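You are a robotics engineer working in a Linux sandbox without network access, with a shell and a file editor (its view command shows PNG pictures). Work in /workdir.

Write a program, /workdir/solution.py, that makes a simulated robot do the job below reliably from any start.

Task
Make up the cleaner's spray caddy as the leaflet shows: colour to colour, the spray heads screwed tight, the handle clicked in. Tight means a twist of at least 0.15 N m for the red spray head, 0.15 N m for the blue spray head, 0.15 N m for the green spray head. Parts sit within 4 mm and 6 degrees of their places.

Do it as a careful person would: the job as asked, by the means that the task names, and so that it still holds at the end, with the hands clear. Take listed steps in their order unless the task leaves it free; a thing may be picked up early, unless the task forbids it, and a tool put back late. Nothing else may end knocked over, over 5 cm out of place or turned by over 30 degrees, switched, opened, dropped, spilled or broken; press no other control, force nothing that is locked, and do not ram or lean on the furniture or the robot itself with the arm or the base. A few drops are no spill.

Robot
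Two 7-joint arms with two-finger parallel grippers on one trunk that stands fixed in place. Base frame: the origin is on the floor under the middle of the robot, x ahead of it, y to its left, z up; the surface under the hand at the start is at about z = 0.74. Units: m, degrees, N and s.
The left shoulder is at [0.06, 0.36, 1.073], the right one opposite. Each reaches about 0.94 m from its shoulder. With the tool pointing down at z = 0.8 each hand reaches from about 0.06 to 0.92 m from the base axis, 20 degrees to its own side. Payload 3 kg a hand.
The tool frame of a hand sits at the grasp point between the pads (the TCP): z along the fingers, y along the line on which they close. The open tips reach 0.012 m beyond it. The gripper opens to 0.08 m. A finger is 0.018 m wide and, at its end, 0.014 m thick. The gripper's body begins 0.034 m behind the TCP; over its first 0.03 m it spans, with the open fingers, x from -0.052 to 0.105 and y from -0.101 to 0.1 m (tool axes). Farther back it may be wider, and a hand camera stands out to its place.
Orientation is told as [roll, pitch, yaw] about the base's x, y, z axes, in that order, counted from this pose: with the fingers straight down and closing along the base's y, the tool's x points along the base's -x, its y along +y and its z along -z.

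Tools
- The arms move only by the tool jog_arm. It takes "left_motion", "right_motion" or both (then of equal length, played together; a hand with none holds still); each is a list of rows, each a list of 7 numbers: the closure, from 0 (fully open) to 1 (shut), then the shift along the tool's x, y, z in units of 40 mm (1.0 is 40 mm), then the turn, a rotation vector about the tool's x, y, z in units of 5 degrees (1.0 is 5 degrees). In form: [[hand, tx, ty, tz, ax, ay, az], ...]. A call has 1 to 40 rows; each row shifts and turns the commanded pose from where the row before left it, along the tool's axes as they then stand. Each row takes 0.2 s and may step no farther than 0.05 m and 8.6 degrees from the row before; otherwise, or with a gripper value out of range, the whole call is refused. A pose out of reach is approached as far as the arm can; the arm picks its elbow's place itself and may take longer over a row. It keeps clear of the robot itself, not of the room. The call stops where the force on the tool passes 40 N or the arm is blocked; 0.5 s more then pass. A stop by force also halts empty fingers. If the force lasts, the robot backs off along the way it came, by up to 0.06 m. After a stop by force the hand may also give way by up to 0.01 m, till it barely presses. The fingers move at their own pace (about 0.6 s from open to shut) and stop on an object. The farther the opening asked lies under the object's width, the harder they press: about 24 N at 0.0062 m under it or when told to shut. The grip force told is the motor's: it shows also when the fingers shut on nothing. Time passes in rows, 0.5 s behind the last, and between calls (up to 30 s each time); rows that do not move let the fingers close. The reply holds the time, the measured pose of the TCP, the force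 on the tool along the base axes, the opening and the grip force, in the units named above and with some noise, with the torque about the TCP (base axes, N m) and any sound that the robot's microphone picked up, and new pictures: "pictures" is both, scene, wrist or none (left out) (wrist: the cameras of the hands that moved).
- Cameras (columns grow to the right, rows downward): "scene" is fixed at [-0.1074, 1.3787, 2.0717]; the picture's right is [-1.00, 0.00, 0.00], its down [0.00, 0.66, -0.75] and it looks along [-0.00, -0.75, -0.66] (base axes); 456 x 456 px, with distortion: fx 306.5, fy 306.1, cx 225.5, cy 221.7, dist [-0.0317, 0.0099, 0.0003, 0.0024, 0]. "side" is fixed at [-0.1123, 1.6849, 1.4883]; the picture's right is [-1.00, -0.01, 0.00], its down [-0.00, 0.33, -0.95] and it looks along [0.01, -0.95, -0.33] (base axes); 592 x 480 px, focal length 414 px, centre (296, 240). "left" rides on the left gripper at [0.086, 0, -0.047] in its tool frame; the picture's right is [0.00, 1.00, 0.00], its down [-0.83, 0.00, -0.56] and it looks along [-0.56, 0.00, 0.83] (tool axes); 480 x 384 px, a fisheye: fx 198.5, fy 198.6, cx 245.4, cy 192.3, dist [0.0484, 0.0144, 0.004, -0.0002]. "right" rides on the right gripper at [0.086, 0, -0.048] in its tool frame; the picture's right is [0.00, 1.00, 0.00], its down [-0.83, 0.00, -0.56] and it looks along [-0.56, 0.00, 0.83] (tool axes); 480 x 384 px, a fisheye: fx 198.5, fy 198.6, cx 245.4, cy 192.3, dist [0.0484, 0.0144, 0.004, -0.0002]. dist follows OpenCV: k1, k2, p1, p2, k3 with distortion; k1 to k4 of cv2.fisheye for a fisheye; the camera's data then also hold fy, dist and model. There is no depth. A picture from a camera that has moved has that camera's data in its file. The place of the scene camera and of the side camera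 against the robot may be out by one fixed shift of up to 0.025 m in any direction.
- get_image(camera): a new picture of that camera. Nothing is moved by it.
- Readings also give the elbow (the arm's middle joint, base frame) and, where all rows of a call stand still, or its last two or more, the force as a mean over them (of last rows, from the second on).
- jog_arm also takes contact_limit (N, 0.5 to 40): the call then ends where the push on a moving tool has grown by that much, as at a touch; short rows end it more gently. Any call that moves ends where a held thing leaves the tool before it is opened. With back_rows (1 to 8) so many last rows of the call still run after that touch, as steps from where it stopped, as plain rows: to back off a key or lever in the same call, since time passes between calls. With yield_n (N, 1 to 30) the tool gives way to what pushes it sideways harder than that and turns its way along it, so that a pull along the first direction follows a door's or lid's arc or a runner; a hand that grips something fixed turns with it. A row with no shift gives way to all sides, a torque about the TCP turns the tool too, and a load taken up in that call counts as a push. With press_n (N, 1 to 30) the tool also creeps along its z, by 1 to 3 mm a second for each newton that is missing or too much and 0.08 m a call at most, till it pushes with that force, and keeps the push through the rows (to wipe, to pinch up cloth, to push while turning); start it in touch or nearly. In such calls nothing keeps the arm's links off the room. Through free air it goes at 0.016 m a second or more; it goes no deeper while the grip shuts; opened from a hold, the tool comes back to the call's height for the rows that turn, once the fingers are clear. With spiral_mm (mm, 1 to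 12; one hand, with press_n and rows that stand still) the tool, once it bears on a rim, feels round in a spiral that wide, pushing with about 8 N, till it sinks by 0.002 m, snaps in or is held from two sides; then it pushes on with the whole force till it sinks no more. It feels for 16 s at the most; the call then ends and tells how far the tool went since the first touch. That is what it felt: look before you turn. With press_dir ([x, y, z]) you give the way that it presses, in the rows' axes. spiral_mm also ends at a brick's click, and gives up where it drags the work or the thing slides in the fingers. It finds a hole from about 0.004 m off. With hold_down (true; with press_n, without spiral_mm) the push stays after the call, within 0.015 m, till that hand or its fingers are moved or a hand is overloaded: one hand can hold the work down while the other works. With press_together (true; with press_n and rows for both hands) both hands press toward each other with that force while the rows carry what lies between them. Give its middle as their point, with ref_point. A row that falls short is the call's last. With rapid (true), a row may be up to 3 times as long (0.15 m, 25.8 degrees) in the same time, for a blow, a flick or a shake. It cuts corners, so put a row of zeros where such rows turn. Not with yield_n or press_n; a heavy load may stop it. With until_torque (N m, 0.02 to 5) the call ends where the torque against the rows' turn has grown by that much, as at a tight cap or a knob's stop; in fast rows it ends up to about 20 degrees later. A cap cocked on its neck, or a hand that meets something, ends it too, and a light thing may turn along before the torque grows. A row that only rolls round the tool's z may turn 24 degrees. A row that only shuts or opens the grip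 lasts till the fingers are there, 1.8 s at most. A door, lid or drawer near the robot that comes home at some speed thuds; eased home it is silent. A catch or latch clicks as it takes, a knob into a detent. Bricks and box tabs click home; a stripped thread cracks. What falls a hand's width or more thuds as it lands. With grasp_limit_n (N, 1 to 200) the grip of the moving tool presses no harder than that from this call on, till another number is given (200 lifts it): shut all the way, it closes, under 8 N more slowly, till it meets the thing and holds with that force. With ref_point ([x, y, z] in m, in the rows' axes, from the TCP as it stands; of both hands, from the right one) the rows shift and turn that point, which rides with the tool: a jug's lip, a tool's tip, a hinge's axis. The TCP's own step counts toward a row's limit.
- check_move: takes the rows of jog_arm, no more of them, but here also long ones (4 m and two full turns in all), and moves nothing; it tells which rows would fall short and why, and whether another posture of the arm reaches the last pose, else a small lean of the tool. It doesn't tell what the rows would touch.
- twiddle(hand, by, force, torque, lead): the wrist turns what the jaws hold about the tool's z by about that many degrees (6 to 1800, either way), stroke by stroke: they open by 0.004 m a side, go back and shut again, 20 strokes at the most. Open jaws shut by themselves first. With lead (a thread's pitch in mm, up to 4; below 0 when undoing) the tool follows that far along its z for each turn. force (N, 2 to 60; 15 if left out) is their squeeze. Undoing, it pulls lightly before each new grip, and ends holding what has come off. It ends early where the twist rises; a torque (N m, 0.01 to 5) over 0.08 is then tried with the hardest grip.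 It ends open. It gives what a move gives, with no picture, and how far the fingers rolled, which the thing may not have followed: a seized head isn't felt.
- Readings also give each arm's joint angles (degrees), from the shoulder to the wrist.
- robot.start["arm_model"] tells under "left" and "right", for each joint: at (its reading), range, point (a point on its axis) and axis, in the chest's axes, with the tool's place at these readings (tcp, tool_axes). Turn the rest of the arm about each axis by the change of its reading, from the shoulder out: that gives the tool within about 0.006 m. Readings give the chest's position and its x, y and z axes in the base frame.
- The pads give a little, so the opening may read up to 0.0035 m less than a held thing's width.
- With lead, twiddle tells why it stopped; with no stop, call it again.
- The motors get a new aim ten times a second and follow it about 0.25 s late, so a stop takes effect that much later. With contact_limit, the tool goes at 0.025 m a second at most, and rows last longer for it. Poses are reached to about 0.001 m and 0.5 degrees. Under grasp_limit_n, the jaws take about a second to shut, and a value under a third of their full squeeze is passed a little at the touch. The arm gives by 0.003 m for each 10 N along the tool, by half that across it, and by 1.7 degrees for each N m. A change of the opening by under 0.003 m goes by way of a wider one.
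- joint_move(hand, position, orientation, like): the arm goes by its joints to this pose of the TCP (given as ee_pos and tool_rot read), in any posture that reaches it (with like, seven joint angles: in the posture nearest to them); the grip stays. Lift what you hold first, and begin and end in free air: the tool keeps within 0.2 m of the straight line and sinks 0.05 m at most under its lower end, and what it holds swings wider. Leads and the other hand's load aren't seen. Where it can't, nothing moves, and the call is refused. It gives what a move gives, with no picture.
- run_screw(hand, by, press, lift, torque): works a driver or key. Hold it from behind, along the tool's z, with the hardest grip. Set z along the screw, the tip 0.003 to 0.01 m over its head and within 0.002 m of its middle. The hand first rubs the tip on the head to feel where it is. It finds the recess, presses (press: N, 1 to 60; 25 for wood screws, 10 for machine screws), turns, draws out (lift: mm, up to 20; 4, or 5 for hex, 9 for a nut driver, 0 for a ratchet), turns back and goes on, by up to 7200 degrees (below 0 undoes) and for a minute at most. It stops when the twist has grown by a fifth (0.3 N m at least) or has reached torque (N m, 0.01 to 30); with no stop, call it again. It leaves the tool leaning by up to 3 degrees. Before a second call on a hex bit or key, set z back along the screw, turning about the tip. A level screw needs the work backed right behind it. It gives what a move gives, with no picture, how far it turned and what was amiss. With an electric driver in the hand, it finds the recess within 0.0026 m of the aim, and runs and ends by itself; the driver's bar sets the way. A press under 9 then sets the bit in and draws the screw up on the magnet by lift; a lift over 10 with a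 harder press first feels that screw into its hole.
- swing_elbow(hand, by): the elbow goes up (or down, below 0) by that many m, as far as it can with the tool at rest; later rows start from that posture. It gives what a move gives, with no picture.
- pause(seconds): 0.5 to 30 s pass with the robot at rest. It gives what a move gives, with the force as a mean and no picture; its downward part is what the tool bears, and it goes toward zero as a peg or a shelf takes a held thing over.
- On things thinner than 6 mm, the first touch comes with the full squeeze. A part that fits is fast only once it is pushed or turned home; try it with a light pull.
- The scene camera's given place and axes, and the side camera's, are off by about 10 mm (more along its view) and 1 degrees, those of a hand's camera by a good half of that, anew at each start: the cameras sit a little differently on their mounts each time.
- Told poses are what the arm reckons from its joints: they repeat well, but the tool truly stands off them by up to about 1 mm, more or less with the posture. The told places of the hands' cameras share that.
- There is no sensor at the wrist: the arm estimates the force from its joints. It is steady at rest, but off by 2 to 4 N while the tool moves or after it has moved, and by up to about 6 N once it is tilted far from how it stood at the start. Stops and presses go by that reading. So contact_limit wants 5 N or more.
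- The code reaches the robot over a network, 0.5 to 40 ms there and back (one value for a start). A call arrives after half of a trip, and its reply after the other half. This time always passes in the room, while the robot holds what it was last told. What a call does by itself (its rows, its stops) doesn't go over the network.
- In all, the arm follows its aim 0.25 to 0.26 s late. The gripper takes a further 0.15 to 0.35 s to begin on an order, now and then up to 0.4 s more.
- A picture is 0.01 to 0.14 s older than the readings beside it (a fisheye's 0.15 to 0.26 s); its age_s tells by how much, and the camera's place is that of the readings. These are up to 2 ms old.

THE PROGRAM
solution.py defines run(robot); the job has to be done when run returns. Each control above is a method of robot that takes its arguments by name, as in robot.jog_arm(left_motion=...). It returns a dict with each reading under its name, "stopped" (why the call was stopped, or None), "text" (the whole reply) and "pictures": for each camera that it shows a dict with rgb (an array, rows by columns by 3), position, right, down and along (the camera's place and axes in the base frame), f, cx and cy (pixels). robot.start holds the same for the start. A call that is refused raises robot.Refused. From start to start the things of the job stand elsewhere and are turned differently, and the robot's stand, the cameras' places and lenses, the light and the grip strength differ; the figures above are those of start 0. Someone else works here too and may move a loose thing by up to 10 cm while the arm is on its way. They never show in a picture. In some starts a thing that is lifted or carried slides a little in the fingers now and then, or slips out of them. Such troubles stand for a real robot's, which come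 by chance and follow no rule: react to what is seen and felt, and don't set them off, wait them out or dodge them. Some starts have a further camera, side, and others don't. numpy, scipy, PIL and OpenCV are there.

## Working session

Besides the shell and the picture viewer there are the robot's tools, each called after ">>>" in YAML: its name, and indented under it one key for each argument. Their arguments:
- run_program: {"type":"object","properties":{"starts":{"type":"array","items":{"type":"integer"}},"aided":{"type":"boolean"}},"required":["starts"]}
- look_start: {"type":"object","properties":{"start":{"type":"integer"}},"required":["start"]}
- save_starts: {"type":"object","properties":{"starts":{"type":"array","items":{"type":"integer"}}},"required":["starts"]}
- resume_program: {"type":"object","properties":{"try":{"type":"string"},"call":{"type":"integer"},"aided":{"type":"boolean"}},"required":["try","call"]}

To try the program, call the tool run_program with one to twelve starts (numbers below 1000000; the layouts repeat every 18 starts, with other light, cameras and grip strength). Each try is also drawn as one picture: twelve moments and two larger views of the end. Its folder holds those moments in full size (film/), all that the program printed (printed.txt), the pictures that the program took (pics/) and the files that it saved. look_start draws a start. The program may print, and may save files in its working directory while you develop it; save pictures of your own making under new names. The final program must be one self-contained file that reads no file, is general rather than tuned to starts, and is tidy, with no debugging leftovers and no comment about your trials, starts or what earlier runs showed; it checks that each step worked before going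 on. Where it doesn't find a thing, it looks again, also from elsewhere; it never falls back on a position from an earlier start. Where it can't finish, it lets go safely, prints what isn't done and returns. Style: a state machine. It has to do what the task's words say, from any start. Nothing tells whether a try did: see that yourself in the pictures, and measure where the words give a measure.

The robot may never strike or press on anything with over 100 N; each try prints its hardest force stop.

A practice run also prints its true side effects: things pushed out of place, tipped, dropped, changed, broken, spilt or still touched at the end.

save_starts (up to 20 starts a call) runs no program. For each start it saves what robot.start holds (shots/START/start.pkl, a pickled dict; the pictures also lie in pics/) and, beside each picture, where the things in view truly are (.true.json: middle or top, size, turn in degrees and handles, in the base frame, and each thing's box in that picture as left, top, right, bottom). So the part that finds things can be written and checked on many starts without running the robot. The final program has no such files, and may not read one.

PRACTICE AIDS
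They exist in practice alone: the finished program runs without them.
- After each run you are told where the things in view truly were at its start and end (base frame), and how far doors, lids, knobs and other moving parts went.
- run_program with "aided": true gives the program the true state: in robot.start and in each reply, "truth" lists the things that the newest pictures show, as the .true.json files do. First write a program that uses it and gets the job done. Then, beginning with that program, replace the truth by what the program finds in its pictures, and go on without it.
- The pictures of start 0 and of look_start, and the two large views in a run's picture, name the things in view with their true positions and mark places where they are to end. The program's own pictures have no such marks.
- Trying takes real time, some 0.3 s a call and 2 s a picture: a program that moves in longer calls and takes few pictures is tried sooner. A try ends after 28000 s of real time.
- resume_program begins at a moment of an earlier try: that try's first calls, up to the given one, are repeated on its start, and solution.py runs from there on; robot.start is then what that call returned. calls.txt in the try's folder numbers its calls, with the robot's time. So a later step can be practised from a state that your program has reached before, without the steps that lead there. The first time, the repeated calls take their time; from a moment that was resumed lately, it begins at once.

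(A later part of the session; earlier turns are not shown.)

```bash
cd /workdir/dev; cat src/70_job.py
```

```text
# --------------------------------------------------------------------------- the state machine

STATIONS = [(0.48, 0.30, 0, 15), (0.62, 0.35, -30, 15), (0.77, 0.33, 0, 5),
            (0.74, 0.12, 0, 5), (0.60, 0.10, -60, 15), (0.45, 0.05, 0, 15)]  # x, y, yaw, pitch
SURVEY_HEIGHT = 1.04
TOUCH = 7  # N
STOP_TWIST, TIGHT_TWIST = 0.4, 0.25  # N m: well over the 0.15 asked, as the reading is rough
HOPS = [carry(turn(137.5 * k * Z), 0.55 * MM * k ** 0.5 * Y) for k in range(20)]  # a spiral round a hole
MOST_TROUBLES = 9  # for each part


class State(Enum):
    SURVEY = auto()
    CHOOSE = auto()
    FETCH_CADDY = auto()
    PICK = auto()
    SET_ASIDE = auto()
    PUT_IN = auto()
    SCREW = auto()
    CLICK = auto()
    INSPECT = auto()
    RECOVER = auto()
    END = auto()


class Job:
    """Each state is the method of its name, which returns the next state or raises Trouble."""

    def __init__(self, robot):
        readings = dict(robot.start)
        self.arms = [Arm(robot, side, readings) for side in ("left", "right")]
        self.arm = self.arms[1]
        self.bench = Bench()
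        self.calibrated = False
        self.part = self.plan = None
        self.troubles = Counter()
        self.surveys = self.retries = 0

    def run(self, state=State.SURVEY):
        while state is not State.END:
            try:
                state = getattr(self, state.name.lower())()
            except Trouble as trouble:
                print(f"{state.name}: {trouble}")
                self.troubles[self.part] += 1
                state = State.RECOVER
            if self.troubles[self.part] > MOST_TROUBLES:
                state = State.END
        self.end()

    # ---- moves that several states use

    def use(self, arm):
        """Go on with this arm; the other one waits out of the way."""
        if arm is not self.arm:
            self.travel(self.arm.parking, settle=False)
            self.arm = arm

    def travel(self, goal, settle=True):
        arm = self.arm
        arm.raise_elbow()
        arm.follow(self.bench.obstacles(arm.load and arm.load.thing).route(arm, goal), settle)

    def look(self):
        return self.arm.look(self.bench.known())

    def look_from(self, pose):
        self.travel(pose)
        return self.look()

    def vantage(self, pose):
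        """The pose, raised and drawn in until the arm gets there with ample room."""
        arm = self.arm
        obstacles = self.bench.obstacles(arm.load and arm.load.thing)
        pose = arm.drawn_in(pose, 0.02)
        while obstacles.arm_clearance(arm, pose, arm.opening, arm.load) < AMPLE_GAP:
            pose = arm.drawn_in(raised(pose, 0.02), 0.02)
        return pose

    def look_around(self, point):
        """Views of a point from four sides."""
        arm, views = self.arm, []
        for yaw, pitch in ((60, 0), (-30, -15), (-90, 20), (-160, 0)):
            turned = tool_pose(point, heading(point - arm.shoulder) + yaw * arm.outward, pitch)
            pose = turned @ shift([0.026, 0, -0.2])
            views.append(self.look_from(self.vantage(raised(pose, max(0, 0.97 - pose[2, 3])))))
        return views

    def look_across(self, thing, tool):
        """A view of a thing at right angles to the view from a tool pose."""
        poses = [self.vantage(tool_pose(thing.middle, heading(tool[:3, 1]) + yaw) @ shift([0.03, 0, -0.09]))
                 for yaw in (0, 180)]
        return self.look_from(min(poses, key=lambda pose: abs(self.arm.posture(pose).roll)))

    def approach(self, thing, grasp):
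        """Go before a grasp and look whether the thing and its neighbours are still as they were."""
        bench, tool = self.bench, backed_off(thing.pose @ grasp.taking)
        self.arm.set_opening(max(grasp.opening, 0.06))
        views = [self.look_across(thing, tool), self.look_from(tool)]
        for other in bench.known(thing):
            if other.distance(thing.middle) < 0.12 and has_gone(other, views[1:], bench.known(other)):
                raise Trouble(f"the {other.name} is no longer where it was")
        for some, freedom in ((views[1:], ON_TABLE), (views, [6, 6, 1, 1, 1, 6])):
            pose = bench.track(thing, some, freedom)
            if pose is None or apart(pose, thing.pose)[0] > 8 * MM:
                raise Trouble(f"the {thing.name} is no longer where it was")
        thing.pose = pose

    def grip(self, thing, grasp):
        arm, tool = self.arm, thing.pose @ grasp.taking
        arm.set_opening(grasp.opening)
        arm.move(backed_off(tool, 0.045))
        if arm.push(0.045 * tool[:3, 2], 1.5 * TOUCH, step=4.5 * MM) and apart(arm.pose, tool)[0] > 3 * MM:
            raise Trouble(f"the fingers met something on their way to the {thing.name}")
        arm.set_opening(0)
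        if not -4 * MM < arm.opening - grasp.width < (4 + 0.4 * abs(grasp.skew)) * MM:
            raise Trouble(f"the fingers did not close on the {thing.name} as they should")
        miss = inverse(arm.pose) @ tool  # closing, the jaws centre the thing and square it up
        grip = shift(miss[:3, 3] * (1, 0, 1)) @ turn(rotation_of(miss) * Y) @ inverse(grasp.tool)
        arm.load = Load(thing, grasp, grip, thing.pose)

    def let_go(self):
        self.arm.release()
        self.arm.move(self.arm.drawn_in(backed_off(self.arm.aim)), settle=True)

    def watch_grip(self, view, least=0.0):
        """See how the load sits in the fingers. Returns whether it has shifted by over `least`."""
        arm, (thing, _, grip, _) = self.arm, self.arm.load
        share, pose = fit_in_hand(thing, grip, view, self.bench.known(thing))
        if share < 0.2:
            raise Trouble(f"the {thing.name} is not to be seen in the fingers")
        if apart(pose, view.tool @ grip)[0] <= least:
            return False
        arm.load = arm.load._replace(grip=inverse(view.tool) @ pose)
        arm.check_load()
        return True

    def tool_for(self, pose):
        """Where the tool has to be for its load to be at a pose."""
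        return pose @ inverse(self.arm.load.grip)

    # ---- the states

    def survey(self):
        """Look the table over with both hands. Each further survey looks from other places."""
        bench, views = self.bench, []
        change = (0, 1, -1)[self.surveys % 3]
        self.surveys += 1
        for arm in self.arms:
            self.use(arm)
            arm.set_opening(FULL_OPENING)
            for x, y, yaw, pitch in STATIONS:
                position = [x - 0.04 * abs(change), (y + 0.07 * change) * arm.outward, SURVEY_HEIGHT]
                views.append(self.look_from(tool_pose(position, (yaw - 40 * change) * arm.outward, pitch)))
            if not self.calibrated and calibrate(bench.caddy, views) < 0.4:
                continue
            views += self.look_around(bench.caddy.middle)
        if not self.calibrated:
            self.calibrated = calibrate(bench.caddy, views) > GOOD_MATCH
            if not self.calibrated:
                raise Trouble("the caddy is not to be seen")
        bench.find_caddy(views)
        bench.review(views)
        bench.find_parts(views)
        return State.CHOOSE

    def choose(self):
        """Take up the first step of the leaflet that is not done."""
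        bench = self.bench
        self.part = next((part for part in bench.parts if not part.done), None)
        if self.part is None:
            return State.INSPECT
        if self.part.placed:
            return State.SCREW if self.part.fastening == "thread" else State.CLICK
        if bench.strain(bench.caddy.pose, self.arms) > 0:
            self.plan = plan_pull(bench, self.arms)
            if self.plan:
                return State.FETCH_CADDY
        return State.PICK

    def fetch_caddy(self):
        """Pull the caddy within reach."""
        bench, plan = self.bench, self.plan
        self.troubles[self.part] += 1
        self.use(plan.arm)
        self.approach(bench.caddy, plan.grasp)
        self.grip(bench.caddy, plan.grasp)
        self.arm.move(shift((plan.end - plan.start)[:3, 3]) @ self.arm.aim, step=6 * MM)
        self.let_go()
        bench.find_caddy(self.look_around(bench.caddy.middle))
        return State.CHOOSE

    def pick(self):
        bench, part = self.bench, self.part
        lift = HOVER + (part.depth if bench.misfit(part)[0] < 0.03 else part.shape.rack)
        for _ in range(12):
            plan = plan_move(part, lift, bench.place_of(part), self.arms, bench.obstacles(part))
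            self.use(plan.arm)
            start, end = plan.start @ plan.grasp.tool, plan.end @ plan.grasp.tool
            if not self.arm.accepts(start):
                self.arm.refused.append(start)
            elif not self.arm.accepts(start, end):
                self.arm.refused.append(end)
            else:
                break
        self.plan, part.pose, self.retries = plan, plan.start, 0
        self.approach(part, plan.grasp)
        self.grip(part, plan.grasp)
        self.arm.move(self.arm.drawn_in(raised(self.arm.aim, lift)), step=0.01)
        return State.PUT_IN if plan.final else State.SET_ASIDE

    def set_aside(self):
        """Put the part down on the table, to take it anew from there."""
        self.troubles[self.part] += 1
        self.put_down(self.plan.end)
        return State.CHOOSE

    def put_down(self, pose):
        arm, height = self.arm, self.arm.load.thing.shape.rack + HOVER
        self.watch_grip(self.look_from(self.tool_for(raised(pose, height))))
        arm.move(self.tool_for(raised(pose, height - 0.015)))
        arm.push(-(height - 0.014) * Z, TOUCH)
        self.let_go()
        self.part.pose = pose

    def put_in(self):
        """Line the part up over its place by sight, let it in by touch, and see that it sits."""
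        arm, bench, part = self.arm, self.bench, self.part
        clear = max([part.depth + 2 * HOVER] + [(other.pose - self.plan.end)[2, 3] + other.shape.height + 0.012
                                                for other in bench.parts if other.placed])
        view = self.look_from(arm.drawn_in(self.tool_for(raised(self.plan.end, clear))))
        self.watch_grip(view)
        if not bench.track_caddy([view]):
            bench.find_caddy(self.look_around(bench.caddy.middle))
        place = self.line_up()
        arm.heard = ""
        self.insert(place)
        self.let_go()
        part.turned = 0.0
        part.pose = place
        views = [self.look(), self.look_across(part, arm.aim)]
        bench.track_caddy(views)
        if not bench.confirm(part, views):
            raise Trouble(f"the {part.name} is not seen to sit in its place")
        print(f"The {part.name} is in.")
        return State.CHOOSE

    def line_up(self):
        """Bring the load right over its hole. Returns its place."""
        arm, bench, part = self.arm, self.bench, self.part
        obstacles, grasp, height = bench.obstacles(part), arm.load.grasp, part.depth + HOVER

        def effort(twin):
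            tool = self.tool_for(raised(bench.place_of(part), grasp.slide) @ twin)
            return obstacles.effort(arm, tool, grasp.opening, height - grasp.slide)

        twin = min(twins(part.shape, np.eye(4)), key=lambda twin: effort(twin)
                   + apart(bench.place_of(part) @ twin, part.pose)[1] / 200)
        if effort(twin) == np.inf:
            raise Trouble(f"the {part.name} cannot be put in as it is held now")
        self.travel(self.tool_for(raised(bench.place_of(part) @ twin, height)))
        for _ in range(3):
            view = self.look()
            self.watch_grip(view, 1.2 * MM)
            if not bench.track_caddy([view]):
                raise Trouble("the caddy is no longer where it was")
            for base in part.onto:
                fit(base, [view], [1.5, 1.5, 0.3, 0, 0, 2], bench.known(base), (4, 3, 2, 2))
            place = bench.place_of(part) @ twin
            distance, angle = apart(raised(place, height), part.pose)
            if distance < 2.5 * MM and angle < 1.5:
                break
            arm.move(self.tool_for(raised(place, height)), step=0.01, settle=True)
        return place

    def insert(self, place):
        """Let the load down into its place. Where it meets a rim, try beside that."""
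        arm, part = self.arm, self.part
        goal = raised(place, arm.load.grasp.slide)
        depth = part.depth - arm.load.grasp.slide
        height, hop, lags = depth + 15 * MM, 0, [arm.lag]
        for _ in HOPS:
            aside = np.mean(lags, axis=0) * (1, 1, 0) + carry(turn(heading(arm.aim[:3, 1]) * Z), HOPS[hop])
            aim = shift(aside) @ self.tool_for(goal)
            lifted = raised(arm.aim, height - (part.pose - goal)[2, 3] - arm.lag[2])
            arm.follow(arm.line(arm.aim, lifted) + arm.line(lifted, raised(aim, height)))
            lags.append(arm.lag)
            for force, enough in ((TOUCH, 5.5 * MM), (1.5 * TOUCH, 14 * MM)):  # it may have slid in the grip
                arm.push(-((arm.aim - aim)[2, 3] + MM) * Z, force)
                left = (part.pose - goal)[2, 3]
                if left < min(enough, depth - 10 * MM):
                    return
                if left > depth - 8 * MM or part.fastening == "thread":
                    break
            hop = 0 if self.watch_grip(self.look(), 2 * MM) else hop + 1
            left = (part.pose - goal)[2, 3]
            if left < 3 * MM:
                return
            height = left + 4 * MM if hop else depth + 4 * MM
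        raise Trouble(f"the {part.name} does not go in")

    def screw(self):
        """Give the spray head a stroke of its thread."""
        bench, head = self.bench, self.part
        obstacles = bench.obstacles(head, *head.onto)
        strokes = []
        for arm, grasp in itertools.product(self.arms, SCREWING_GRASPS):
            tool = head.pose @ grasp.tool
            if obstacles.effort(arm, tool, grasp.opening, 0) < np.inf:
                room = WIDEST_ROLL + arm.posture(tool).roll
                strokes.append((room + 200 * (arm is self.arm and room > 60), room, arm, grasp))
        if not strokes:
            raise Trouble(f"no hand gets at the {head.name} to turn it")
        _, room, arm, grasp = max(strokes, key=lambda stroke: stroke[0])
        self.use(arm)
        view = self.look_from(backed_off(head.pose @ grasp.tool))
        bench.track_caddy([view])
        pose = bench.track(head, [view], [2, 2, 0.5, 0, 0, 10])
        if pose is None:
            raise Trouble(f"the {head.name} is no longer where it was")
        head.pose = turn(swing(pose[:3, 2], Z), carry(pose, 0.04 * Z)) @ pose
        self.grip(head, grasp)
        room = min(room, WIDEST_ROLL + arm.roll)
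        free_run = THREAD_TURN - 30 - head.turned
        angle, pace = (min(room, free_run), 8) if free_run > 10 else (min(room, max(free_run + 50, 25)), 3)
        start = arm.pose
        poses = [arm.aim @ shift(THREAD_PITCH * some / 360 * Z) @ turn(some * Z)
                 for some in np.linspace(0, angle, int(angle / pace) + 2)[1:]]
        stopped = arm.jog(poses, until_torque=STOP_TWIST)
        if stopped and "torque" in stopped and free_run <= 10:
            arm.jog([arm.aim @ turn(some * Z) for some in (1, 2, 3, 3, 3)])
        head.turned += wrap(heading(start[:3, 0]) - heading(arm.pose[:3, 0]), angle / 2)
        arm.check_load()
        moment = arm.reading("moment")[2]
        arm.set_opening(grasp.opening)
        moment -= arm.reading("moment")[2]
        self.let_go()
        if abs(moment) > TIGHT_TWIST and head.turned > THREAD_TURN - 20:
            head.fastened = True
            print(f"The {head.name} is tight: {abs(moment):.2f} N m after {head.turned:.0f} degrees.")
        elif stopped and free_run > 10 and stopped != OUT_OF_REACH or head.turned > THREAD_TURN + 120:
            raise Trouble(f"the {head.name} does not run on its thread")
        return State.CHOOSE

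    def click(self):
        """Press the handle home with the shut fingertips."""
        bench, handle = self.bench, self.part
        obstacles = bench.obstacles(handle)
        top = carry(handle.pose, HANDLE.height * Z) + 12 * MM * Z
        tools = [tool_pose(top, heading(handle.pose[:3, 0]) + yaw) for yaw in range(0, 360, 90)]
        cost, arm, tool = min(((obstacles.effort(arm, tool, 0, 0) + (arm is not self.arm), arm, tool)
                               for arm in self.arms for tool in tools), key=lambda option: option[0])
        if cost == np.inf:
            raise Trouble("no hand gets at the handle to press it")
        self.use(arm)
        self.travel(backed_off(tool), settle=False)
        arm.set_opening(0)
        arm.move(backed_off(tool, 8 * MM))
        arm.push(-0.02 * Z, 22, step=MM)
        above = (arm.pose - bench.place_of(handle))[2, 3] - HANDLE.height - 12 * MM
        arm.move(backed_off(tool))
        snapped = any("snap" in arm.heard or "click" in arm.heard for arm in self.arms)
        if above > (3 if snapped else 1.2) * MM:
            raise Trouble("the handle has not clicked in")
        handle.fastened = True
        print("The handle has clicked in.")
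        return State.CHOOSE

    def inspect(self):
        """Look the finished caddy over from all sides."""
        bench = self.bench
        self.arm.set_opening(FULL_OPENING)
        views = self.look_around(bench.caddy.middle + 0.06 * Z)
        bench.find_caddy(views)
        bench.review(views)
        if not all(part.done for part in bench.parts):
            raise Trouble("the caddy is not as the leaflet shows")
        return State.END

    def recover(self):
        """Get the hand free, then try again with the load or look the table over anew."""
        arm = self.arm
        if arm.holds() and arm.load.thing is self.part and not self.part.placed:
            arm.move(arm.drawn_in(raised(arm.aim, np.clip(0.95 - self.part.pose[2, 3], 0, self.part.depth + HOVER))), step=0.01)
            self.retries += 1
            if self.plan.final and self.retries < 3:
                return State.PUT_IN
            self.put_down(arm.load.origin)
        else:
            arm.load = None
            arm.set_opening(arm.opening + 16 * MM)
            back = np.clip(SURVEY_HEIGHT - arm.aim[2, 3], 0, APPROACH)
            arm.jog(arm.line(arm.aim, arm.drawn_in(backed_off(arm.aim, back)), 0.02))
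        arm.unwind()
        return State.SURVEY

    def end(self):
        """Leave nothing in the hand, get the hands clear, and tell how things stand."""
        try:
            if self.arm.holds() and not self.part.placed:
                self.put_down(self.arm.load.origin)
            elif self.arm.load:
                self.let_go()
            self.travel(self.arm.parking)
        except Trouble as trouble:
            print(f"END: {trouble}")
        undone = [part.name for part in self.bench.parts if not part.done]
        print(f"Not done: {', '.join(undone)}." if undone else "The caddy is made up.")


def run(robot):
    Job(robot).run()
```

```bash
cd /workdir/dev; cat src/00_base.py src/10_shapes.py
```

```text
"""Make up the spray caddy as its leaflet shows.

Bottles, refills, spray heads, handle, squeegee and brush go in, in the leaflet's order. Every
thing is found by fitting its shape to the pictures of the hand cameras, and every grasp and way
is checked against what stands around. The state machine is the class Job at the end.

Poses are 4 x 4 matrices in the base frame. Lengths are in m (shapes in mm), angles in degrees.
"""
import contextlib
import itertools
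from collections import Counter, namedtuple
from enum import Enum, auto
from functools import lru_cache

import cv2
import numpy as np
from scipy import ndimage
from scipy.spatial import ConvexHull, cKDTree
from scipy.spatial.distance import cdist
from scipy.spatial.transform import Rotation

MM = 0.001
TABLE = 0.74
X, Y, Z = np.eye(3)


class Trouble(Exception):
    """A step did not work; the state machine looks again and decides how to go on."""


# ---------------------------------------------------------------------------------- geometry

def unit(vectors):
    return vectors / (np.linalg.norm(vectors, axis=-1, keepdims=True) + 1e-12)


def across(vector, axis):
    """The unit vector nearest to `vector` that stands square to `axis`."""
    return unit(vector - (vector @ axis) * axis)


def wrap(angle, about=0.0):
    return about + (angle - about + 180) % 360 - 180


def shift(offset):
    pose = np.eye(4)
    pose[:3, 3] = offset
    return pose


def turn(rotation, point=(0, 0, 0)):
    """A turn by a rotation vector about a point."""
    pose = np.eye(4)
    pose[:3, :3] = cv2.Rodrigues(np.radians(rotation))[0]
    pose[:3, 3] = point - pose[:3, :3] @ point
    return pose


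def rotation_of(pose):
    return Rotation.from_matrix(pose[:3, :3]).as_rotvec(degrees=True)


def inverse(pose):
    result = np.eye(4)
    result[:3, :3] = pose[:3, :3].T
    result[:3, 3] = -pose[:3, 3] @ pose[:3, :3]
    return result


def carry(pose, points):
    """Points given in a pose's frame, in the frame that the pose is given in."""
    return points @ pose[:3, :3].T + pose[:3, 3]


def angle_between(a, b):
    return np.degrees(np.arccos(np.clip(a @ b, -1, 1)))


def swing(a, b):
    """The shortest rotation vector that takes direction a to direction b."""
    return unit(np.cross(a, b)) * angle_between(a, b)


def heading(vector):
    return np.degrees(np.arctan2(vector[1], vector[0]))


def apart(a, b):
    """Distance and angle between two poses."""
    return np.linalg.norm(a[:3, 3] - b[:3, 3]), np.linalg.norm(rotation_of(inverse(a) @ b))


FINGERS_DOWN = turn(180 * Y)


def tool_pose(position, yaw=0.0, pitch=0.0):
    return shift(position) @ turn(yaw * Z) @ turn(pitch * Y) @ FINGERS_DOWN


# ------------------------------------------------------------------------------------ shapes

def box(xs, ys, zs):
    return np.array(list(itertools.product(xs, ys, zs)), float)


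def ring(radius, z, x=0, y=0):
    angles = np.radians(np.arange(0, 360, 15))
    return np.c_[x + radius * np.cos(angles), y + radius * np.sin(angles), np.full(24, z)]


def lathe(*rings):
    return np.vstack([ring(radius, z) for radius, z in rings])


def prism(half_width, *profile, bevel=0.0):
    inset = profile - bevel * np.sign(profile - np.mean(profile, axis=0))
    return np.array([(x, side * y, z) for y, points in ((half_width - bevel, profile), (half_width, inset))
                     for x, z in points for side in (-1, 1)], float)


def oblong(x, y, z, half_x, half_y):
    return np.array([(x + i * half_x, y + j * half_y, z)
                     for i, j in ((1, 1), (-1, 1), (-1, -1), (1, -1))], float)


def rounded_square(half, radius, z):
    return np.vstack([ring(radius, z, x, y)[::2]
                      for x, y, _ in oblong(0, 0, z, half - radius, half - radius)])


def peg(x, half_x, half_y, height):
    """An upright bar with a tapered foot."""
    return np.vstack([oblong(x, 0, 0, half_x - 2, half_y - 2), oblong(x, 0, 3.5, half_x, half_y),
                      oblong(x, 0, height, half_x, half_y)])


def beads(a, b, spacing):
    count = max(1, round(np.linalg.norm(b - a) / spacing))
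    return a + np.outer((np.arange(count) + 0.5) / count, b - a)


class Solid:
    """A convex piece of one paint (None: a paint that is not looked for)."""

    def __init__(self, paint, corners, spacing=2.5):
        hull = ConvexHull(corners * MM)
        self.paint = paint
        self.corners = hull.points[hull.vertices]
        self.bounds = hull.min_bound, hull.max_bound
        self.planes = np.unique(hull.equations.round(6), axis=0)
        edges = []
        for i, neighbours in enumerate(hull.neighbors):
            for j in neighbours[neighbours > i]:
                faces = hull.equations[[i, j], :3]
                if faces[0] @ faces[1] < 0.9999:
                    a, b = hull.points[np.intersect1d(hull.simplices[i], hull.simplices[j])]
                    edges += [(point, unit(b - a), *faces) for point in beads(a, b, spacing * MM)]
        self.edges = np.array(edges)  # point, direction and the normals of the two faces
        triangles = hull.points[hull.simplices]
        sides = triangles[:, 1:] - triangles[:, :1]
        areas = np.linalg.norm(np.cross(sides[:, 0], sides[:, 1]), axis=1)
        random = np.random.default_rng(0)
        chosen = random.choice(len(areas), int(hull.area / (1.6 * spacing * MM) ** 2) + 1,
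                               p=areas / areas.sum())
        self.skin = np.einsum("ni,nij->nj", random.dirichlet([1, 1, 1], len(chosen)),
                              triangles[chosen])
        self.normals = hull.equations[chosen, :3]

    def distance(self, points):
        """How far points lie outside (a lower bound; below zero inside)."""
        return (points @ self.planes[:, :3].T + self.planes[:, 3]).max(axis=-1)

    def hit(self, origin, rays):
        """How far along each ray the solid begins; infinite where the ray misses it."""
        slope = rays @ self.planes[:, :3].T + 1e-12
        reach = -(self.planes[:, :3] @ origin + self.planes[:, 3]) / slope
        enter = np.where(slope < 0, reach, 0).max(axis=1)
        leave = np.where(slope > 0, reach, np.inf).min(axis=1)
        return np.where(enter < leave, enter, np.inf)

    def outline(self, eye):
        """Points of the outline as seen from `eye`, the way out of the solid at each, and the
        normal of the flat face that ends there (zero on a round one)."""
        sight = eye - self.edges[:, 0]
        facing = np.einsum("nij,nj->ni", self.edges[:, 2:], sight) > 0
        on = facing[:, 0] != facing[:, 1]
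        edges = self.edges[on]
        outward = unit(np.cross(edges[:, 1], sight[on]))
        sign = np.sign((outward * (edges[:, 2] + edges[:, 3])).sum(axis=1, keepdims=True))
        sharp = (edges[:, 2] * edges[:, 3]).sum(axis=1, keepdims=True) < 0.8
        return edges[:, 0], outward * sign, sharp * np.where(facing[on, :1], edges[:, 2], edges[:, 3])


class Patch:
    """A face, a label or the mouth of a hole. Corners run anticlockwise.

    A `bevel` on the side towards the eye does not look like part of the face.
    """

    def __init__(self, paint, corners, spacing=3.0, bevel=0.0):
        self.paint, self.bevel = paint, bevel * MM
        self.corners = corners * MM
        self.normal = unit(np.cross(corners[1] - corners[0], corners[2] - corners[1]))
        self.edges = np.array([(point, unit(b - a))
                               for a, b in zip(self.corners, np.roll(self.corners, -1, axis=0))
                               for point in beads(a, b, spacing * MM)])

    def covers(self, points):
        outward = np.cross(self.edges[:, 1], self.normal)
        inside = (points @ outward.T < (self.edges[:, 0] * outward).sum(axis=1)).all(axis=1)
        return inside & (np.abs((points - self.corners[0]) @ self.normal) < MM)

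    def hit(self, origin, rays):
        slope = rays @ self.normal
        reach = (self.corners[0] - origin) @ self.normal / np.minimum(slope, -1e-12)
        return np.where((slope < 0) & self.covers(origin + reach[:, None] * rays), reach, np.inf)

    def outline(self, eye):
        sight = unit(eye - self.edges[:, 0])
        on = sight @ self.normal > 0.25
        outward = np.cross(self.edges[:, 1], self.normal)
        inset = self.bevel * ramp((outward * sight).sum(axis=1, keepdims=True), -0.1, 0.2) * outward
        return (self.edges[:, 0] - inset)[on], unit(np.cross(self.edges[on, 1], sight[on])), 0 * sight[on]


class Shape:
    """Solids and patches in a frame whose origin is the middle of the foot, z up.

    `rests` are the turns from upright in which the thing can lie, `period` the turn about z
    after which it looks the same (0: any), `key` the paint by which it is first spotted, and
    `rack` the height of the rack in which it is kept. A `glossy` thing mirrors the table in its
    sides, so only its patches are traced in a picture.
    """

    def __init__(self, key, solids, patches=(), rests=(), period=360, rack=0, glossy=False):
        self.key, self.solids, self.pieces = key, solids, [*solids, *patches]
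        self.glossy, self.traced = glossy, patches if glossy else self.pieces
        self.period, self.rack = period, rack * MM
        self.corners = np.vstack([solid.corners for solid in solids])
        self.middle = (self.corners.min(axis=0) + self.corners.max(axis=0)) / 2
        self.radius = np.linalg.norm(self.corners - self.middle, axis=1).max()
        self.height = self.corners[:, 2].max()
        self.stands = np.ptp(self.corners[self.corners[:, 2] < MM, :2], axis=0).min() > 7 * MM
        skin = np.vstack([solid.skin for solid in solids])
        normals = np.vstack([solid.normals for solid in solids])
        paints = np.array([solid.paint for solid in solids for _ in solid.skin], object)
        for patch in patches:
            paints[patch.covers(skin)] = patch.paint
        outside = self.distance(skin + 0.5 * MM * normals) > 0
        self.skin, self.normals, self.paints = skin[outside], normals[outside], paints[outside]
        cloud = np.vstack([self.corners, *[solid.edges[:, 0] for solid in solids], self.skin])
        self.cloud = cloud[np.unique(np.round(cloud / (4 * MM)), axis=0, return_index=True)[1]]
        self.rests = [self.resting(turn(rotation)) for rotation in (0 * Z, *rests)]

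    def resting(self, turned):
        """The turned shape with its middle over the origin and its lowest point at z = 0."""
        x, y, _ = carry(turned, self.middle)
        return shift([-x, -y, -carry(turned, self.corners)[:, 2].min()]) @ turned

    def distance(self, points):
        return np.min([solid.distance(points) for solid in self.solids], axis=0)


def bottle_shape(colour):
    body = np.vstack([rounded_square(*level)
                      for level in ((23, 5, 0), (25.7, 6, 4), (25.7, 6, 107.5), (20.5, 6, 114))])
    label = np.array([(26, -18.6, 48), (26, 18.6, 48), (26, 18.6, 104.4), (26, -18.6, 104.4)])
    labels = [Patch(colour, carry(turn(angle * Z), label)) for angle in (0, 90, 180, 270)]
    return Shape(colour, [Solid("pale", body), Solid(None, lathe((13.5, 114), (13.5, 133)))],
                 labels + [Patch("dark", ring(9.6, 133))], rests=[90 * X], period=90)


def refill_shape(colour):
    return Shape(colour, [Solid("pale", lathe((3, 0), (3, 60))),
                          Solid(colour, lathe((5.2, 60), (7.3, 62.5), (8.5, 67), (8.5, 100.2))),
                          Solid(colour, lathe((12.8, 100.2), (12.8, 102.4))),
                          Solid(colour, lathe((5.6, 102.4), (5.6, 116)))],
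                 rests=[84.5 * X], period=0, rack=58)


def head_shape(colour):
    body = prism(12, (-22.6, 40.4), (-17.5, 34.8), (18, 34.8), (42.8, 43), (42.8, 57), (41.3, 58.2),
                 (-12.5, 58.2), (-18.5, 55), bevel=1)
    trigger = prism(5.5, (26, 38), (33, 40), (41, 10), (38, 9), (30, 24))
    return Shape(colour, [Solid(colour, lathe((15.8, 0), (16.6, 4), (16.6, 16.2))),
                          Solid(colour, lathe((13.6, 16.2), (13.6, 36))),
                          Solid(colour, body),
                          Solid("pale", prism(7.8, (41, 43.3), (51, 43.3), (51, 57), (41, 57), bevel=1)),
                          Solid("pale", trigger)],
                 rests=[97 * X, -97 * X, 180 * X])


POCKETS = {"red": (-110, -41), "blue": (0, -41), "green": (110, -41)}
HANDLE_SITE, SQUEEGEE_SITE, BRUSH_SITE = (0, 23), (100, 57), (-110, 57)
CADDY = Shape(
    "grey", [Solid("grey", box((-155, 155), (-75, 75), (0, 42)), spacing=5)],
    [Patch("grey", oblong(0, 0, 42, 155, 75), spacing=5, bevel=0.7)]
    + [Patch("dark", oblong(x, y, 42, 27.4, 27.4), spacing=5) for x, y in POCKETS.values()]
    + [Patch("dark", oblong(x, HANDLE_SITE[1], 42, 7.9, 7.9)) for x in (-55, 55)]
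    + [Patch("dark", oblong(*SQUEEGEE_SITE, 42, 12.5, 7.2)), Patch("dark", ring(10, 42, *BRUSH_SITE))]
    + [Patch(colour, carry(turn(90 * X), oblong(x, 23.5, 75, 22.3, 9.5)), spacing=6)
       for colour, (x, _) in POCKETS.items()], glossy=True)
HANDLE = Shape(
    "black", [Solid("black", peg(x, 6.9, 6.9, 125)) for x in (-55, 55)]
    + [Solid("black", np.vstack([box((-59 - x, 59 + x), (-4.9 - y, 4.9 + y), (128 - z, 140 + z))
                                 for x, y, z in ((4, 1, 1), (1, 4, 1), (1, 1, 4))]))],
    rests=[89 * X], period=180, rack=34)
SQUEEGEE = Shape(
    "yellow", [Solid("yellow", peg(0, 11, 5.6, 89)),
               Solid("yellow", box((-49.8, 49.8), (-4.3, 4.3), (89, 102.5))),
               Solid("dark", box((-49.8, 49.8), (-1.4, 1.4), (102.5, 112)))],
    rests=[90 * X], period=180, rack=34)
BRUSH = Shape(
    "black", [Solid("brown", lathe((6, 0), (7.9, 3.5), (7.9, 85))), Solid(None, lathe((9.2, 85), (9.2, 100.5))),
              Solid("black", lathe((9.5, 100.5), (13.2, 124.4), (10.8, 130)))],
    rests=[88 * X], period=0, rack=58)
LEAFLET_LEAN = turn(-60 * Y)
LEAFLET = Shape("pale", [Solid("pale", prism(212, (-2, 0), (152, 266), (160, 266), (195, 0)), spacing=4)])
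LEAFLET_TO_WALL = 0.21
PADS = np.array([(0, 45, 2), (0, -45, 2)]) * MM  # the middles of the open finger pads


@lru_cache(maxsize=None)
def hand_solids(opening):
    """The hand in its tool frame, for an opening in whole mm. The four finger pieces come first."""
    half = opening / 2
    finger = [box((-9, 9), (half, half + 14), (-7, 12)),
              np.vstack([box((-9, 9), (half + 5, half + 14), (-7,)),
                         box((-10.5, 10.5), (half + 9, half + 26), (-26, -36))])]
    body = np.vstack([box((-17, 17), (-101, 101), (-34,)), box((-25, 25), (-103, 103), (-55, -112)),
                      box((-32, 32), (-45, 45), (-80, -112))])
    camera = prism(14, (76, -62), (97, -46), (110, -70), (90, -85), (30, -100), (30, -90))
    pieces = [piece * (1, side, 1) for piece in finger for side in (1, -1)]
    pieces += [body, camera, box((-53, -25), (-17, 17), (-46, -84)),
               lathe((50, -108), (50, -270))[::3]]
    return [Solid(None, piece, spacing=8) for piece in pieces]
```

```bash
cd /workdir/dev; cat src/40_arm.py src/50_plan.py
```

```text
# -------------------------------------------------------------------------------------- arms

FULL_OPENING = 0.08
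UPPER_ARM, FOREARM, WRIST_OFFSET, HAND_LENGTH = 0.3266, 0.3928, 0.088, 0.207
LONGEST_STRETCH = 0.712
WIDEST_TWIST, WIDEST_ROLL = 130, 152
SETTLE_ROWS = 4
OUT_OF_REACH = "a pose was out of reach"

Posture = namedtuple("Posture", "stretch twist bend roll elbow wrist")
Load = namedtuple("Load", "thing grasp grip origin")  # grip: the thing's pose in the tool's frame


class Arm:
    """One arm with its gripper and camera. `aim` is the pose that the motors were last told."""

    def __init__(self, robot, side, readings):
        self.robot, self.side, self.readings = robot, side, readings
        self.outward = 1 if side == "left" else -1
        self.shoulder = np.add(readings["chest position"], readings["arm_model"][side]["point"][0])
        self.parking = tool_pose([0.36, 0.52 * self.outward, 1.1])
        picture = readings["pictures"][side]
        camera = shift(picture["position"])
        camera[:3, :3] = np.c_[picture["right"], picture["down"], picture["along"]]
        self.mount = self.told_mount = inverse(self.reckoned) @ camera
        self.bias = np.eye(4)  # the shift from where the arm reckons its tool to where it is
        self.aim = self.pose
        self.closure = float(np.clip(1 - self.opening / FULL_OPENING, 0, 1))
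        self.settled = True
        self.load = None
        self.heard = ""
        self.refused = []  # poses that turned out to be beyond the arm

    def reading(self, name):
        return self.readings[f"{self.side}_{name}"]

    @property
    def reckoned(self):
        roll, pitch, yaw = self.reading("tool_rot")
        return tool_pose(self.reading("ee_pos"), yaw, pitch) @ turn(-roll * X)

    @property
    def pose(self):
        return self.bias @ self.reckoned

    @property
    def lag(self):
        return (self.aim - self.pose)[:3, 3]

    def adjust(self, mount, bias):
        self.aim = bias @ inverse(self.bias) @ self.aim
        self.mount, self.bias = mount, bias

    @property
    def opening(self):
        return self.reading("gripper_width")

    @property
    def roll(self):
        return (self.reading("joint angles")[6] + 45) * self.outward

    def posture(self, pose):
        """The arm at a tool pose with its elbow up. Twist, bend and roll are the angles of its
        last three joints; roll counts from the middle of its range."""
        axis = pose[:3, 2]
        flange = pose[:3, 3] - HAND_LENGTH * axis
        offset = across(unit((flange - self.shoulder) * (1, 1, 0)), axis)
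        for _ in range(3):
            wrist = flange - WRIST_OFFSET * offset
            stretch = np.linalg.norm(wrist - self.shoulder)
            along = (wrist - self.shoulder) / stretch
            out = (UPPER_ARM ** 2 - FOREARM ** 2 + stretch ** 2) / (2 * stretch)
            up = np.sqrt(max(UPPER_ARM ** 2 - out ** 2, 0))
            elbow = self.shoulder + out * along + up * across(Z, along)
            forearm = unit(wrist - elbow)
            above = across(elbow - self.shoulder, forearm)
            spindle = unit(forearm - 0.215 * above)
            offset = across(spindle + 0.3 * offset, axis)
        twist = angle_between(np.cross(offset, axis), np.cross(above, forearm))
        bend = np.degrees(np.arctan2(spindle @ offset, spindle @ axis))
        roll = np.degrees(np.arctan2(np.cross(offset, pose[:3, 0]) @ axis, -offset @ pose[:3, 0]))
        return Posture(stretch, twist, bend, wrap(roll + 45 * self.outward), elbow, wrist)

    def reaches(self, pose):
        posture = self.posture(pose)
        return (0.25 < posture.stretch < LONGEST_STRETCH and abs(posture.roll) < WIDEST_ROLL
                and posture.twist < WIDEST_TWIST and posture.bend > -12
                and not any(np.allclose(pose, other, atol=0.02) for other in self.refused))

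    def drawn_in(self, pose, spare=0.0):
        """The pose, moved level towards the shoulder until the arm is long enough for it."""
        step = shift(5 * MM * unit((self.shoulder - pose[:3, 3]) * (1, 1, 0)))
        while self.posture(pose).stretch > LONGEST_STRETCH - spare:
            pose = step @ pose
        return pose

    def coordinates(self, pose):
        """Position, lean and yaw; going straight in these keeps the last joint within range."""
        roll = self.posture(pose).roll
        distance, angle = apart(pose, self.aim)
        if distance < 0.3 and angle < 20:
            roll = wrap(roll, self.roll)
        lean = swing(-Z, pose[:3, 2])
        about = heading(pose[:3, 3] - self.shoulder) + roll - 45 * self.outward
        return np.r_[pose[:3, 3], lean, wrap(heading(-(turn(-lean) @ pose)[:3, 0]), about)]

    def line(self, start, goal, step=0.045):
        """The poses, one a row, that lead from start to goal. Between two very different leans the
        tool passes through upright, so that the wrist does not turn over."""
        a, b = self.coordinates(start), self.coordinates(goal)
        count = int(max(np.linalg.norm((b - a)[:3]) / step, np.linalg.norm((b - a)[3:]) / 8.4)) + 1
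        dip = min(np.linalg.norm(lean[3:6]) for lean in (a, b, (b - a) / 1.5)) > 20
        while True:
            path = np.linspace(a, b, count + 1)
            path[:, 3:6] *= 1 - dip * np.sin(np.linspace([0], np.pi, count + 1)) ** 2
            poses = [shift(c[:3]) @ turn(c[3:6]) @ turn(c[6] * Z) @ FINGERS_DOWN for c in path]
            if all(apart(p, q)[1] < 8.5 for p, q in zip(poses, poses[1:])):
                return poses[1:]
            count += 1

    def rows(self, poses):
        steps = [inverse(a) @ b for a, b in zip([self.aim, *poses], poses)]
        return [np.r_[self.closure, step[:3, 3] / 0.04, rotation_of(step) / 5].round(7).tolist()
                for step in steps]

    def call(self, control, **arguments):
        try:
            reply = getattr(self.robot, control)(**arguments)
        except self.robot.Refused as refusal:
            raise Trouble(f"{control} was refused: {refusal}") from refusal
        self.readings.update(reply)
        self.heard += str(reply.get("heard") or "")
        return reply

    def jog(self, poses, **limits):
        """Go through the poses. Returns why the arm stopped short, or None."""
        self.settled = False
        for first in range(0, len(poses), 40):
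            some = poses[first:first + 40]
            reply = self.call("jog_arm", **{f"{self.side}_motion": self.rows(some)}, **limits)
            if reply["stopped"] or "approached as far as" in reply["text"]:
                self.aim = self.pose
                return reply["stopped"] or OUT_OF_REACH
            self.aim = some[-1]
        return None

    def follow(self, poses, settle=False):
        """Go through the poses in free air."""
        stopped = self.jog(poses + poses[-1:] * (SETTLE_ROWS if settle else 0))
        distance, angle = apart(self.pose, poses[-1])
        if distance > 1.3 * MM or angle > 0.7:
            self.aim = self.pose
        self.check_load()
        if distance > 6 * MM or angle > 3:
            if stopped == OUT_OF_REACH:
                self.refused.append(poses[-1])
            raise Trouble(f"the {self.side} arm did not get there: {stopped or 'it was held back'}")
        self.settled = settle

    def raise_elbow(self):
        """The elbow drifts as the hand moves about; the plans count on its being up."""
        sag = self.posture(self.aim).elbow[2] - self.reading("elbow")[2]
        if sag > 0.025:
            with contextlib.suppress(Trouble):
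                self.call("swing_elbow", hand=self.side, by=float(sag))

    def unwind(self):
        """Bring an arm whose wrist has turned over back to its usual posture, high over the table."""
        if abs(wrap(self.roll - self.posture(self.pose).roll)) > 70:
            high = self.drawn_in(tool_pose([*self.pose[:2, 3], 1.15]), 0.05)
            self.jog(self.line(self.aim, shift((high - self.aim)[:3, 3]) @ self.aim))
            self.call("joint_move", hand=self.side, position=high[:3, 3].tolist(),
                      orientation=[0, 0, 0], like=[0, 10, 0, 100, 0, 70, 0])
            self.aim = self.pose

    def move(self, goal, step=0.02, settle=False):
        self.follow(self.line(self.aim, goal, step), settle)

    def push(self, offset, force, step=2 * MM):
        """Go straight and slowly until the tool meets this force. Returns whether it did."""
        start = self.aim
        stopped = self.jog(self.line(start, shift(offset) @ start, step), contact_limit=force)
        if stopped and "row's line" in stopped:
            way = unit(offset)
            self.aim = shift(way * (way @ (self.pose - start)[:3, 3])) @ start
        self.check_load()
        return bool(stopped)

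    def set_opening(self, opening):
        closure = float(np.clip(1 - opening / FULL_OPENING, 0, 1))
        if abs(closure - self.closure) > 0.01:
            self.closure = closure
            self.jog([self.aim] * 3)

    def holds(self):
        return self.load is not None and self.opening > 0.5 * self.load.grasp.width

    def check_load(self):
        if self.load:
            self.load.thing.pose = self.pose @ self.load.grip
            if not self.holds():
                raise Trouble(f"the {self.load.thing.name} has slipped out of the fingers")

    def release(self):
        opening, self.load = self.load.grasp.opening, None
        self.set_opening(opening)

    def accepts(self, *goals):
        """Whether the robot's own check finds the way through these poses within reach."""
        poses = []
        for start, goal in zip([self.aim, *goals], goals):
            poses += self.line(start, goal)[::-1][::5][::-1]
        try:
            reply = self.robot.check_move(**{f"{self.side}_motion": self.rows(poses)})
        except self.robot.Refused:
            return False
        return "fall short" not in reply["text"]

    def look(self, things):
        if not self.settled:
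            self.call("pause", seconds=0.5)
            self.settled = True
        return View(self.robot.get_image(camera=self.side)["pictures"][self.side], self, things)


# ---------------------------------------------------------------------------------- planning

APPROACH = 0.055  # the straight way along the fingers into and out of a grasp
HOVER = 0.025  # how high over its hole or the table a thing is lined up
LEAST_GAP, AMPLE_GAP = -MM, 25 * MM  # shapes and clutter are drawn a little too big

Option = namedtuple("Option", "cost pose")
Plan = namedtuple("Plan", "cost arm grasp start end final")


class Grasp:
    """The tool's pose in the frame of the thing that it holds, with a `cost` for using it.

    The jaws come `play` mm wider than the thing and, where room is short, turned by `skew`: they
    square the thing up as they close. `fits` tells whether a thing held so can be put in its
    place, and `slide` how far it is left to slide down its hole by itself.
    """

    def __init__(self, tool, width, cost=0.0, play=16, skew=0, fits=True, slide=0):
        self.tool, self.width, self.cost = tool, width * MM, cost
        self.taking = turn(skew * Z, tool[:3, 3]) @ tool
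        self.opening = min((width + play) * MM, FULL_OPENING)
        self.skew, self.fits, self.slide = skew, fits, slide * MM


def grasps(point, closing, width, pitches, short=0, sides=(1, -1), up=Z, **kind):
    """Grasps at a point (mm) from the side `up`, pitched either way about the line on which the
    jaws close, with the camera on either side. The TCP stays `short` mm before the point."""
    found = []
    for pitch, side in itertools.product(np.unique([pitches, np.negative(pitches)]), sides):
        tool = shift(short * MM * up)
        tool[:3, :3] = np.c_[np.cross(up, side * closing), side * closing, -up]
        found.append(Grasp(shift(np.multiply(point, MM)) @ turn(pitch * closing) @ tool, width, **kind))
    return found


def lying_grasps(points, closing, width, height, pitches=(0, 20, 45), ups=(Y, -Y), cost=1.0, **kind):
    """Grasps for a thing that lies with the points `height` mm over the table, which the
    fingertips just clear."""
    found = []
    for point, pitch, up in itertools.product(points, pitches, ups):
        short = max(12 + (3.3 + 9 * np.sin(np.radians(pitch)) - height) / np.cos(np.radians(pitch)), height - 20)
        found += grasps(point, closing, width, [pitch], short, up=up, cost=cost, play=10, **kind)
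    return found


def backed_off(tool, distance=APPROACH):
    return tool @ shift(-distance * Z)


def raised(pose, height):
    return shift(height * Z) @ pose


def twins(shape, pose):
    """The poses in which a shape looks the same. A round one first has its x turned level."""
    if not shape.period and pose[2, 2] < 0.9:
        pose = pose @ turn((heading(pose[2, :2]) - 90) * Z)
    return [pose @ turn(angle * Z) for angle in range(0, 360, shape.period or 15)]


class Obstacles:
    """Points on all that the hand and its load have to keep clear of."""

    def __init__(self, things, clutter=np.zeros((0, 3)), wall=np.inf):
        self.wall = wall
        points = np.vstack([clutter, *(carry(thing.pose, thing.shape.cloud) for thing in things)])
        self.points = points[np.argsort(points[:, 2])]
        self.tree = cKDTree(self.points)

    def gap(self, solids, pose):
        """How near solids at a pose come to the points, up to AMPLE_GAP."""

        def within(points, low, high):
            for axis in range(3):
                values = points[:, axis]
                points = points[(values > low[axis] - AMPLE_GAP) & (values < high[axis] + AMPLE_GAP)]
            return points

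        corners = carry(pose, np.vstack([solid.corners for solid in solids]))
        first = np.searchsorted(self.points[:, 2], corners[:, 2].min() - AMPLE_GAP)
        near = carry(inverse(pose), within(self.points[first:], corners.min(axis=0), corners.max(axis=0)))
        if not len(near):
            return AMPLE_GAP
        return min(solid.distance(within(near, *solid.bounds)).min(initial=AMPLE_GAP) for solid in solids)

    def clearance(self, solids, pose):
        """Like `gap`, with the table and the wall counted in."""
        corners = carry(pose, np.vstack([solid.corners for solid in solids]))
        room = min(corners[:, 2].min() - TABLE - 3 * MM, self.wall - corners[:, 0].max())
        return room if room < LEAST_GAP else min(room, self.gap(solids, pose))

    def arm_clearance(self, arm, tool, opening, load=None):
        posture = arm.posture(tool)
        forearm = np.linspace(posture.wrist, posture.elbow, 8)[:4]
        gaps = [min(self.tree.query(forearm, distance_upper_bound=0.1)[0].min(),
                    forearm[:, 2].min() - TABLE) - 0.065,
                self.clearance(hand_solids(round(opening / MM)), tool)]
        if load:
            gaps.append(self.clearance(load.thing.shape.solids, tool @ load.grip))
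        return min(gaps)

    def effort(self, arm, tool, opening, lift):
        """The cost of a grasp or release with the tool here; infinite where it cannot be done."""
        lean = angle_between(tool[:3, 2], -Z)
        ends = [tool, backed_off(tool), raised(tool, lift)]
        if lean > 62 or not all(arm.reaches(pose) for pose in ends):
            return np.inf
        gap = AMPLE_GAP
        for pose in ends + [backed_off(tool, APPROACH / 2)]:
            gap = min(gap, self.arm_clearance(arm, pose, opening))
            if gap < LEAST_GAP:
                return np.inf
        stretch, twisted, _, roll, *_ = arm.posture(ends[2])
        strain = (ramp(stretch, 0.68, 0.72) + ramp(stretch, 0.34, 0.27) + ramp(twisted, 70, 130)
                  + ramp(abs(roll), 130, 160))
        return lean / 40 + 7 * MM / (gap - 2 * LEAST_GAP) + stretch + strain

    def route(self, arm, goal):
        """The rows of a free way for the hand and its load: straight, or up, across and down."""
        start = arm.aim

        def clearance(pose):
            return self.arm_clearance(arm, pose, arm.opening, arm.load)

        ends = [(pose[:3, 3], clearance(pose)) for pose in (start, goal)]

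        def free(pose):
            needed = min(AMPLE_GAP, *(gap + 0.25 * max(0, np.linalg.norm(pose[:3, 3] - end) - 0.1)
                                      + 0.3 * np.linalg.norm((pose[:3, 3] - end)[:2]) for end, gap in ends))
            return clearance(pose) > needed - 1.5 * MM

        if ends[1][1] > 2 * LEAST_GAP:
            for spare, height in itertools.product((0, 0.04, 0.1), np.arange(0.8, 1.2, 0.04)):
                tops = [arm.drawn_in(raised(pose, max(0, height - pose[2, 3])), spare) for pose in (start, goal)]
                legs = list(zip([start, *tops], [*tops, goal]))
                poses = [pose for leg in legs for pose in arm.line(*leg, step=0.02)]
                if (max(arm.posture(pose).stretch for pose in poses) < LONGEST_STRETCH + 3 * MM
                        and all(free(pose) for pose in poses)):
                    pace = 0.03 if arm.load else 0.045
                    return [pose for a, b in legs if not np.allclose(a, b)
                            for pose in [*arm.line(a, b, pace), b]] or [goal]
        raise Trouble(f"there is no free way for the {arm.side} hand")

    def resting_places(self, shape):
        """Poses in which a shape can be left on the table, with room around it, where both arms get to."""
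        spots = lattice(np.arange(0.44, 0.7, 0.02), np.arange(-0.15, 0.45, 0.02), [TABLE]).reshape(-1, 3)
        room = self.tree.query(spots)[0]
        worth = np.minimum(room, 0.14) - 0.15 * np.linalg.norm(spots[:, :2] - (0.55, 0.15), axis=1)
        chosen = []
        for index in np.argsort(-worth):
            if room[index] > 0.06 and all(np.linalg.norm(spots[index] - spot) > 0.1 for spot in chosen):
                chosen.append(spots[index])
        upright = [(yaw, shape.rests[0]) for yaw in range(0, shape.period or 1, 45) if shape.stands]
        lying = list(itertools.product(range(0, 360, 45), shape.rests[1:]))
        poses = [shift(spot) @ turn(yaw * Z) @ rest for spot in chosen[:2] for yaw, rest in upright + lying]
        return [pose for pose in poses if self.gap(shape.solids, pose) > 0.01]


def options(part, holds, pose, lift, arms, obstacles, final=False):
    """For each arm and grasp, the best twin of a pose to take the part from or to leave it in."""
    found = {}
    for twin, grasp in itertools.product(twins(part.shape, pose), holds):
        tool = raised(twin @ grasp.tool, grasp.slide) if final else twin @ grasp.taking
        if abs(tool[2, 1]) > (0.72 if part.shape.period else 0.3) or tool[2, 2] > 0 or (final and not grasp.fits):
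            continue
        for arm in arms:
            cost = obstacles.effort(arm, tool, grasp.opening, lift) + grasp.cost / 2 + abs(tool[2, 1])
            if cost < found.get((arm, grasp), Option(np.inf, None)).cost:
                found[arm, grasp] = Option(cost, twin)
    return found


def plan_rest(arm, obstacles):
    """Where on the table an arm can best leave its load, else where it took it from."""
    thing, grasp, grip, origin = arm.load
    found = [Option(obstacles.effort(arm, twin @ inverse(grip), grasp.opening, HOVER) - twin[2, 2], twin)
             for pose in obstacles.resting_places(thing.shape) for twin in twins(thing.shape, pose)]
    return min([Option(np.inf, origin), *found], key=lambda option: option.cost).pose


def plan_move(part, lift, place, arms, obstacles):
    """The next move of a part: to its place, or else to the table, to be taken anew from there."""
    starts = options(part, part.grasps, part.pose, lift, arms, obstacles)
    ends = options(part, part.grasps, place, part.depth + HOVER, arms, obstacles, final=True)

    def plans(final):
        return [Plan(starts[key].cost + ends[key].cost, *key, starts[key].pose, ends[key].pose, final)
                for key in starts if key in ends]

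    @lru_cache(maxsize=None)
    def stops():
        easiest = [grasp for _, grasp in sorted(starts, key=lambda key: starts[key].cost)[:20]]
        holds = [grasp for grasp in part.grasps if grasp in easiest or grasp.cost < 1]
        return [options(part, holds, pose, HOVER, arms, obstacles)
                for pose in obstacles.resting_places(part.shape)]

    found = plans(True)
    for enough in (7, 14, np.inf):
        if not starts or any(plan.cost < enough for plan in found):
            break
        onward, ends = ends, {}
        for stop in stops():
            rest = min((stop[key].cost + onward[key].cost for key in stop if key in onward), default=np.inf)
            for key, option in stop.items():
                if option.cost + rest < ends.get(key, Option(np.inf, None)).cost:
                    ends[key] = Option(option.cost + rest, option.pose)
        found += plans(False)
    if not found:
        raise Trouble(f"no grasp brings the {part.name} to its place")
    return min(found, key=lambda plan: plan.cost)
```

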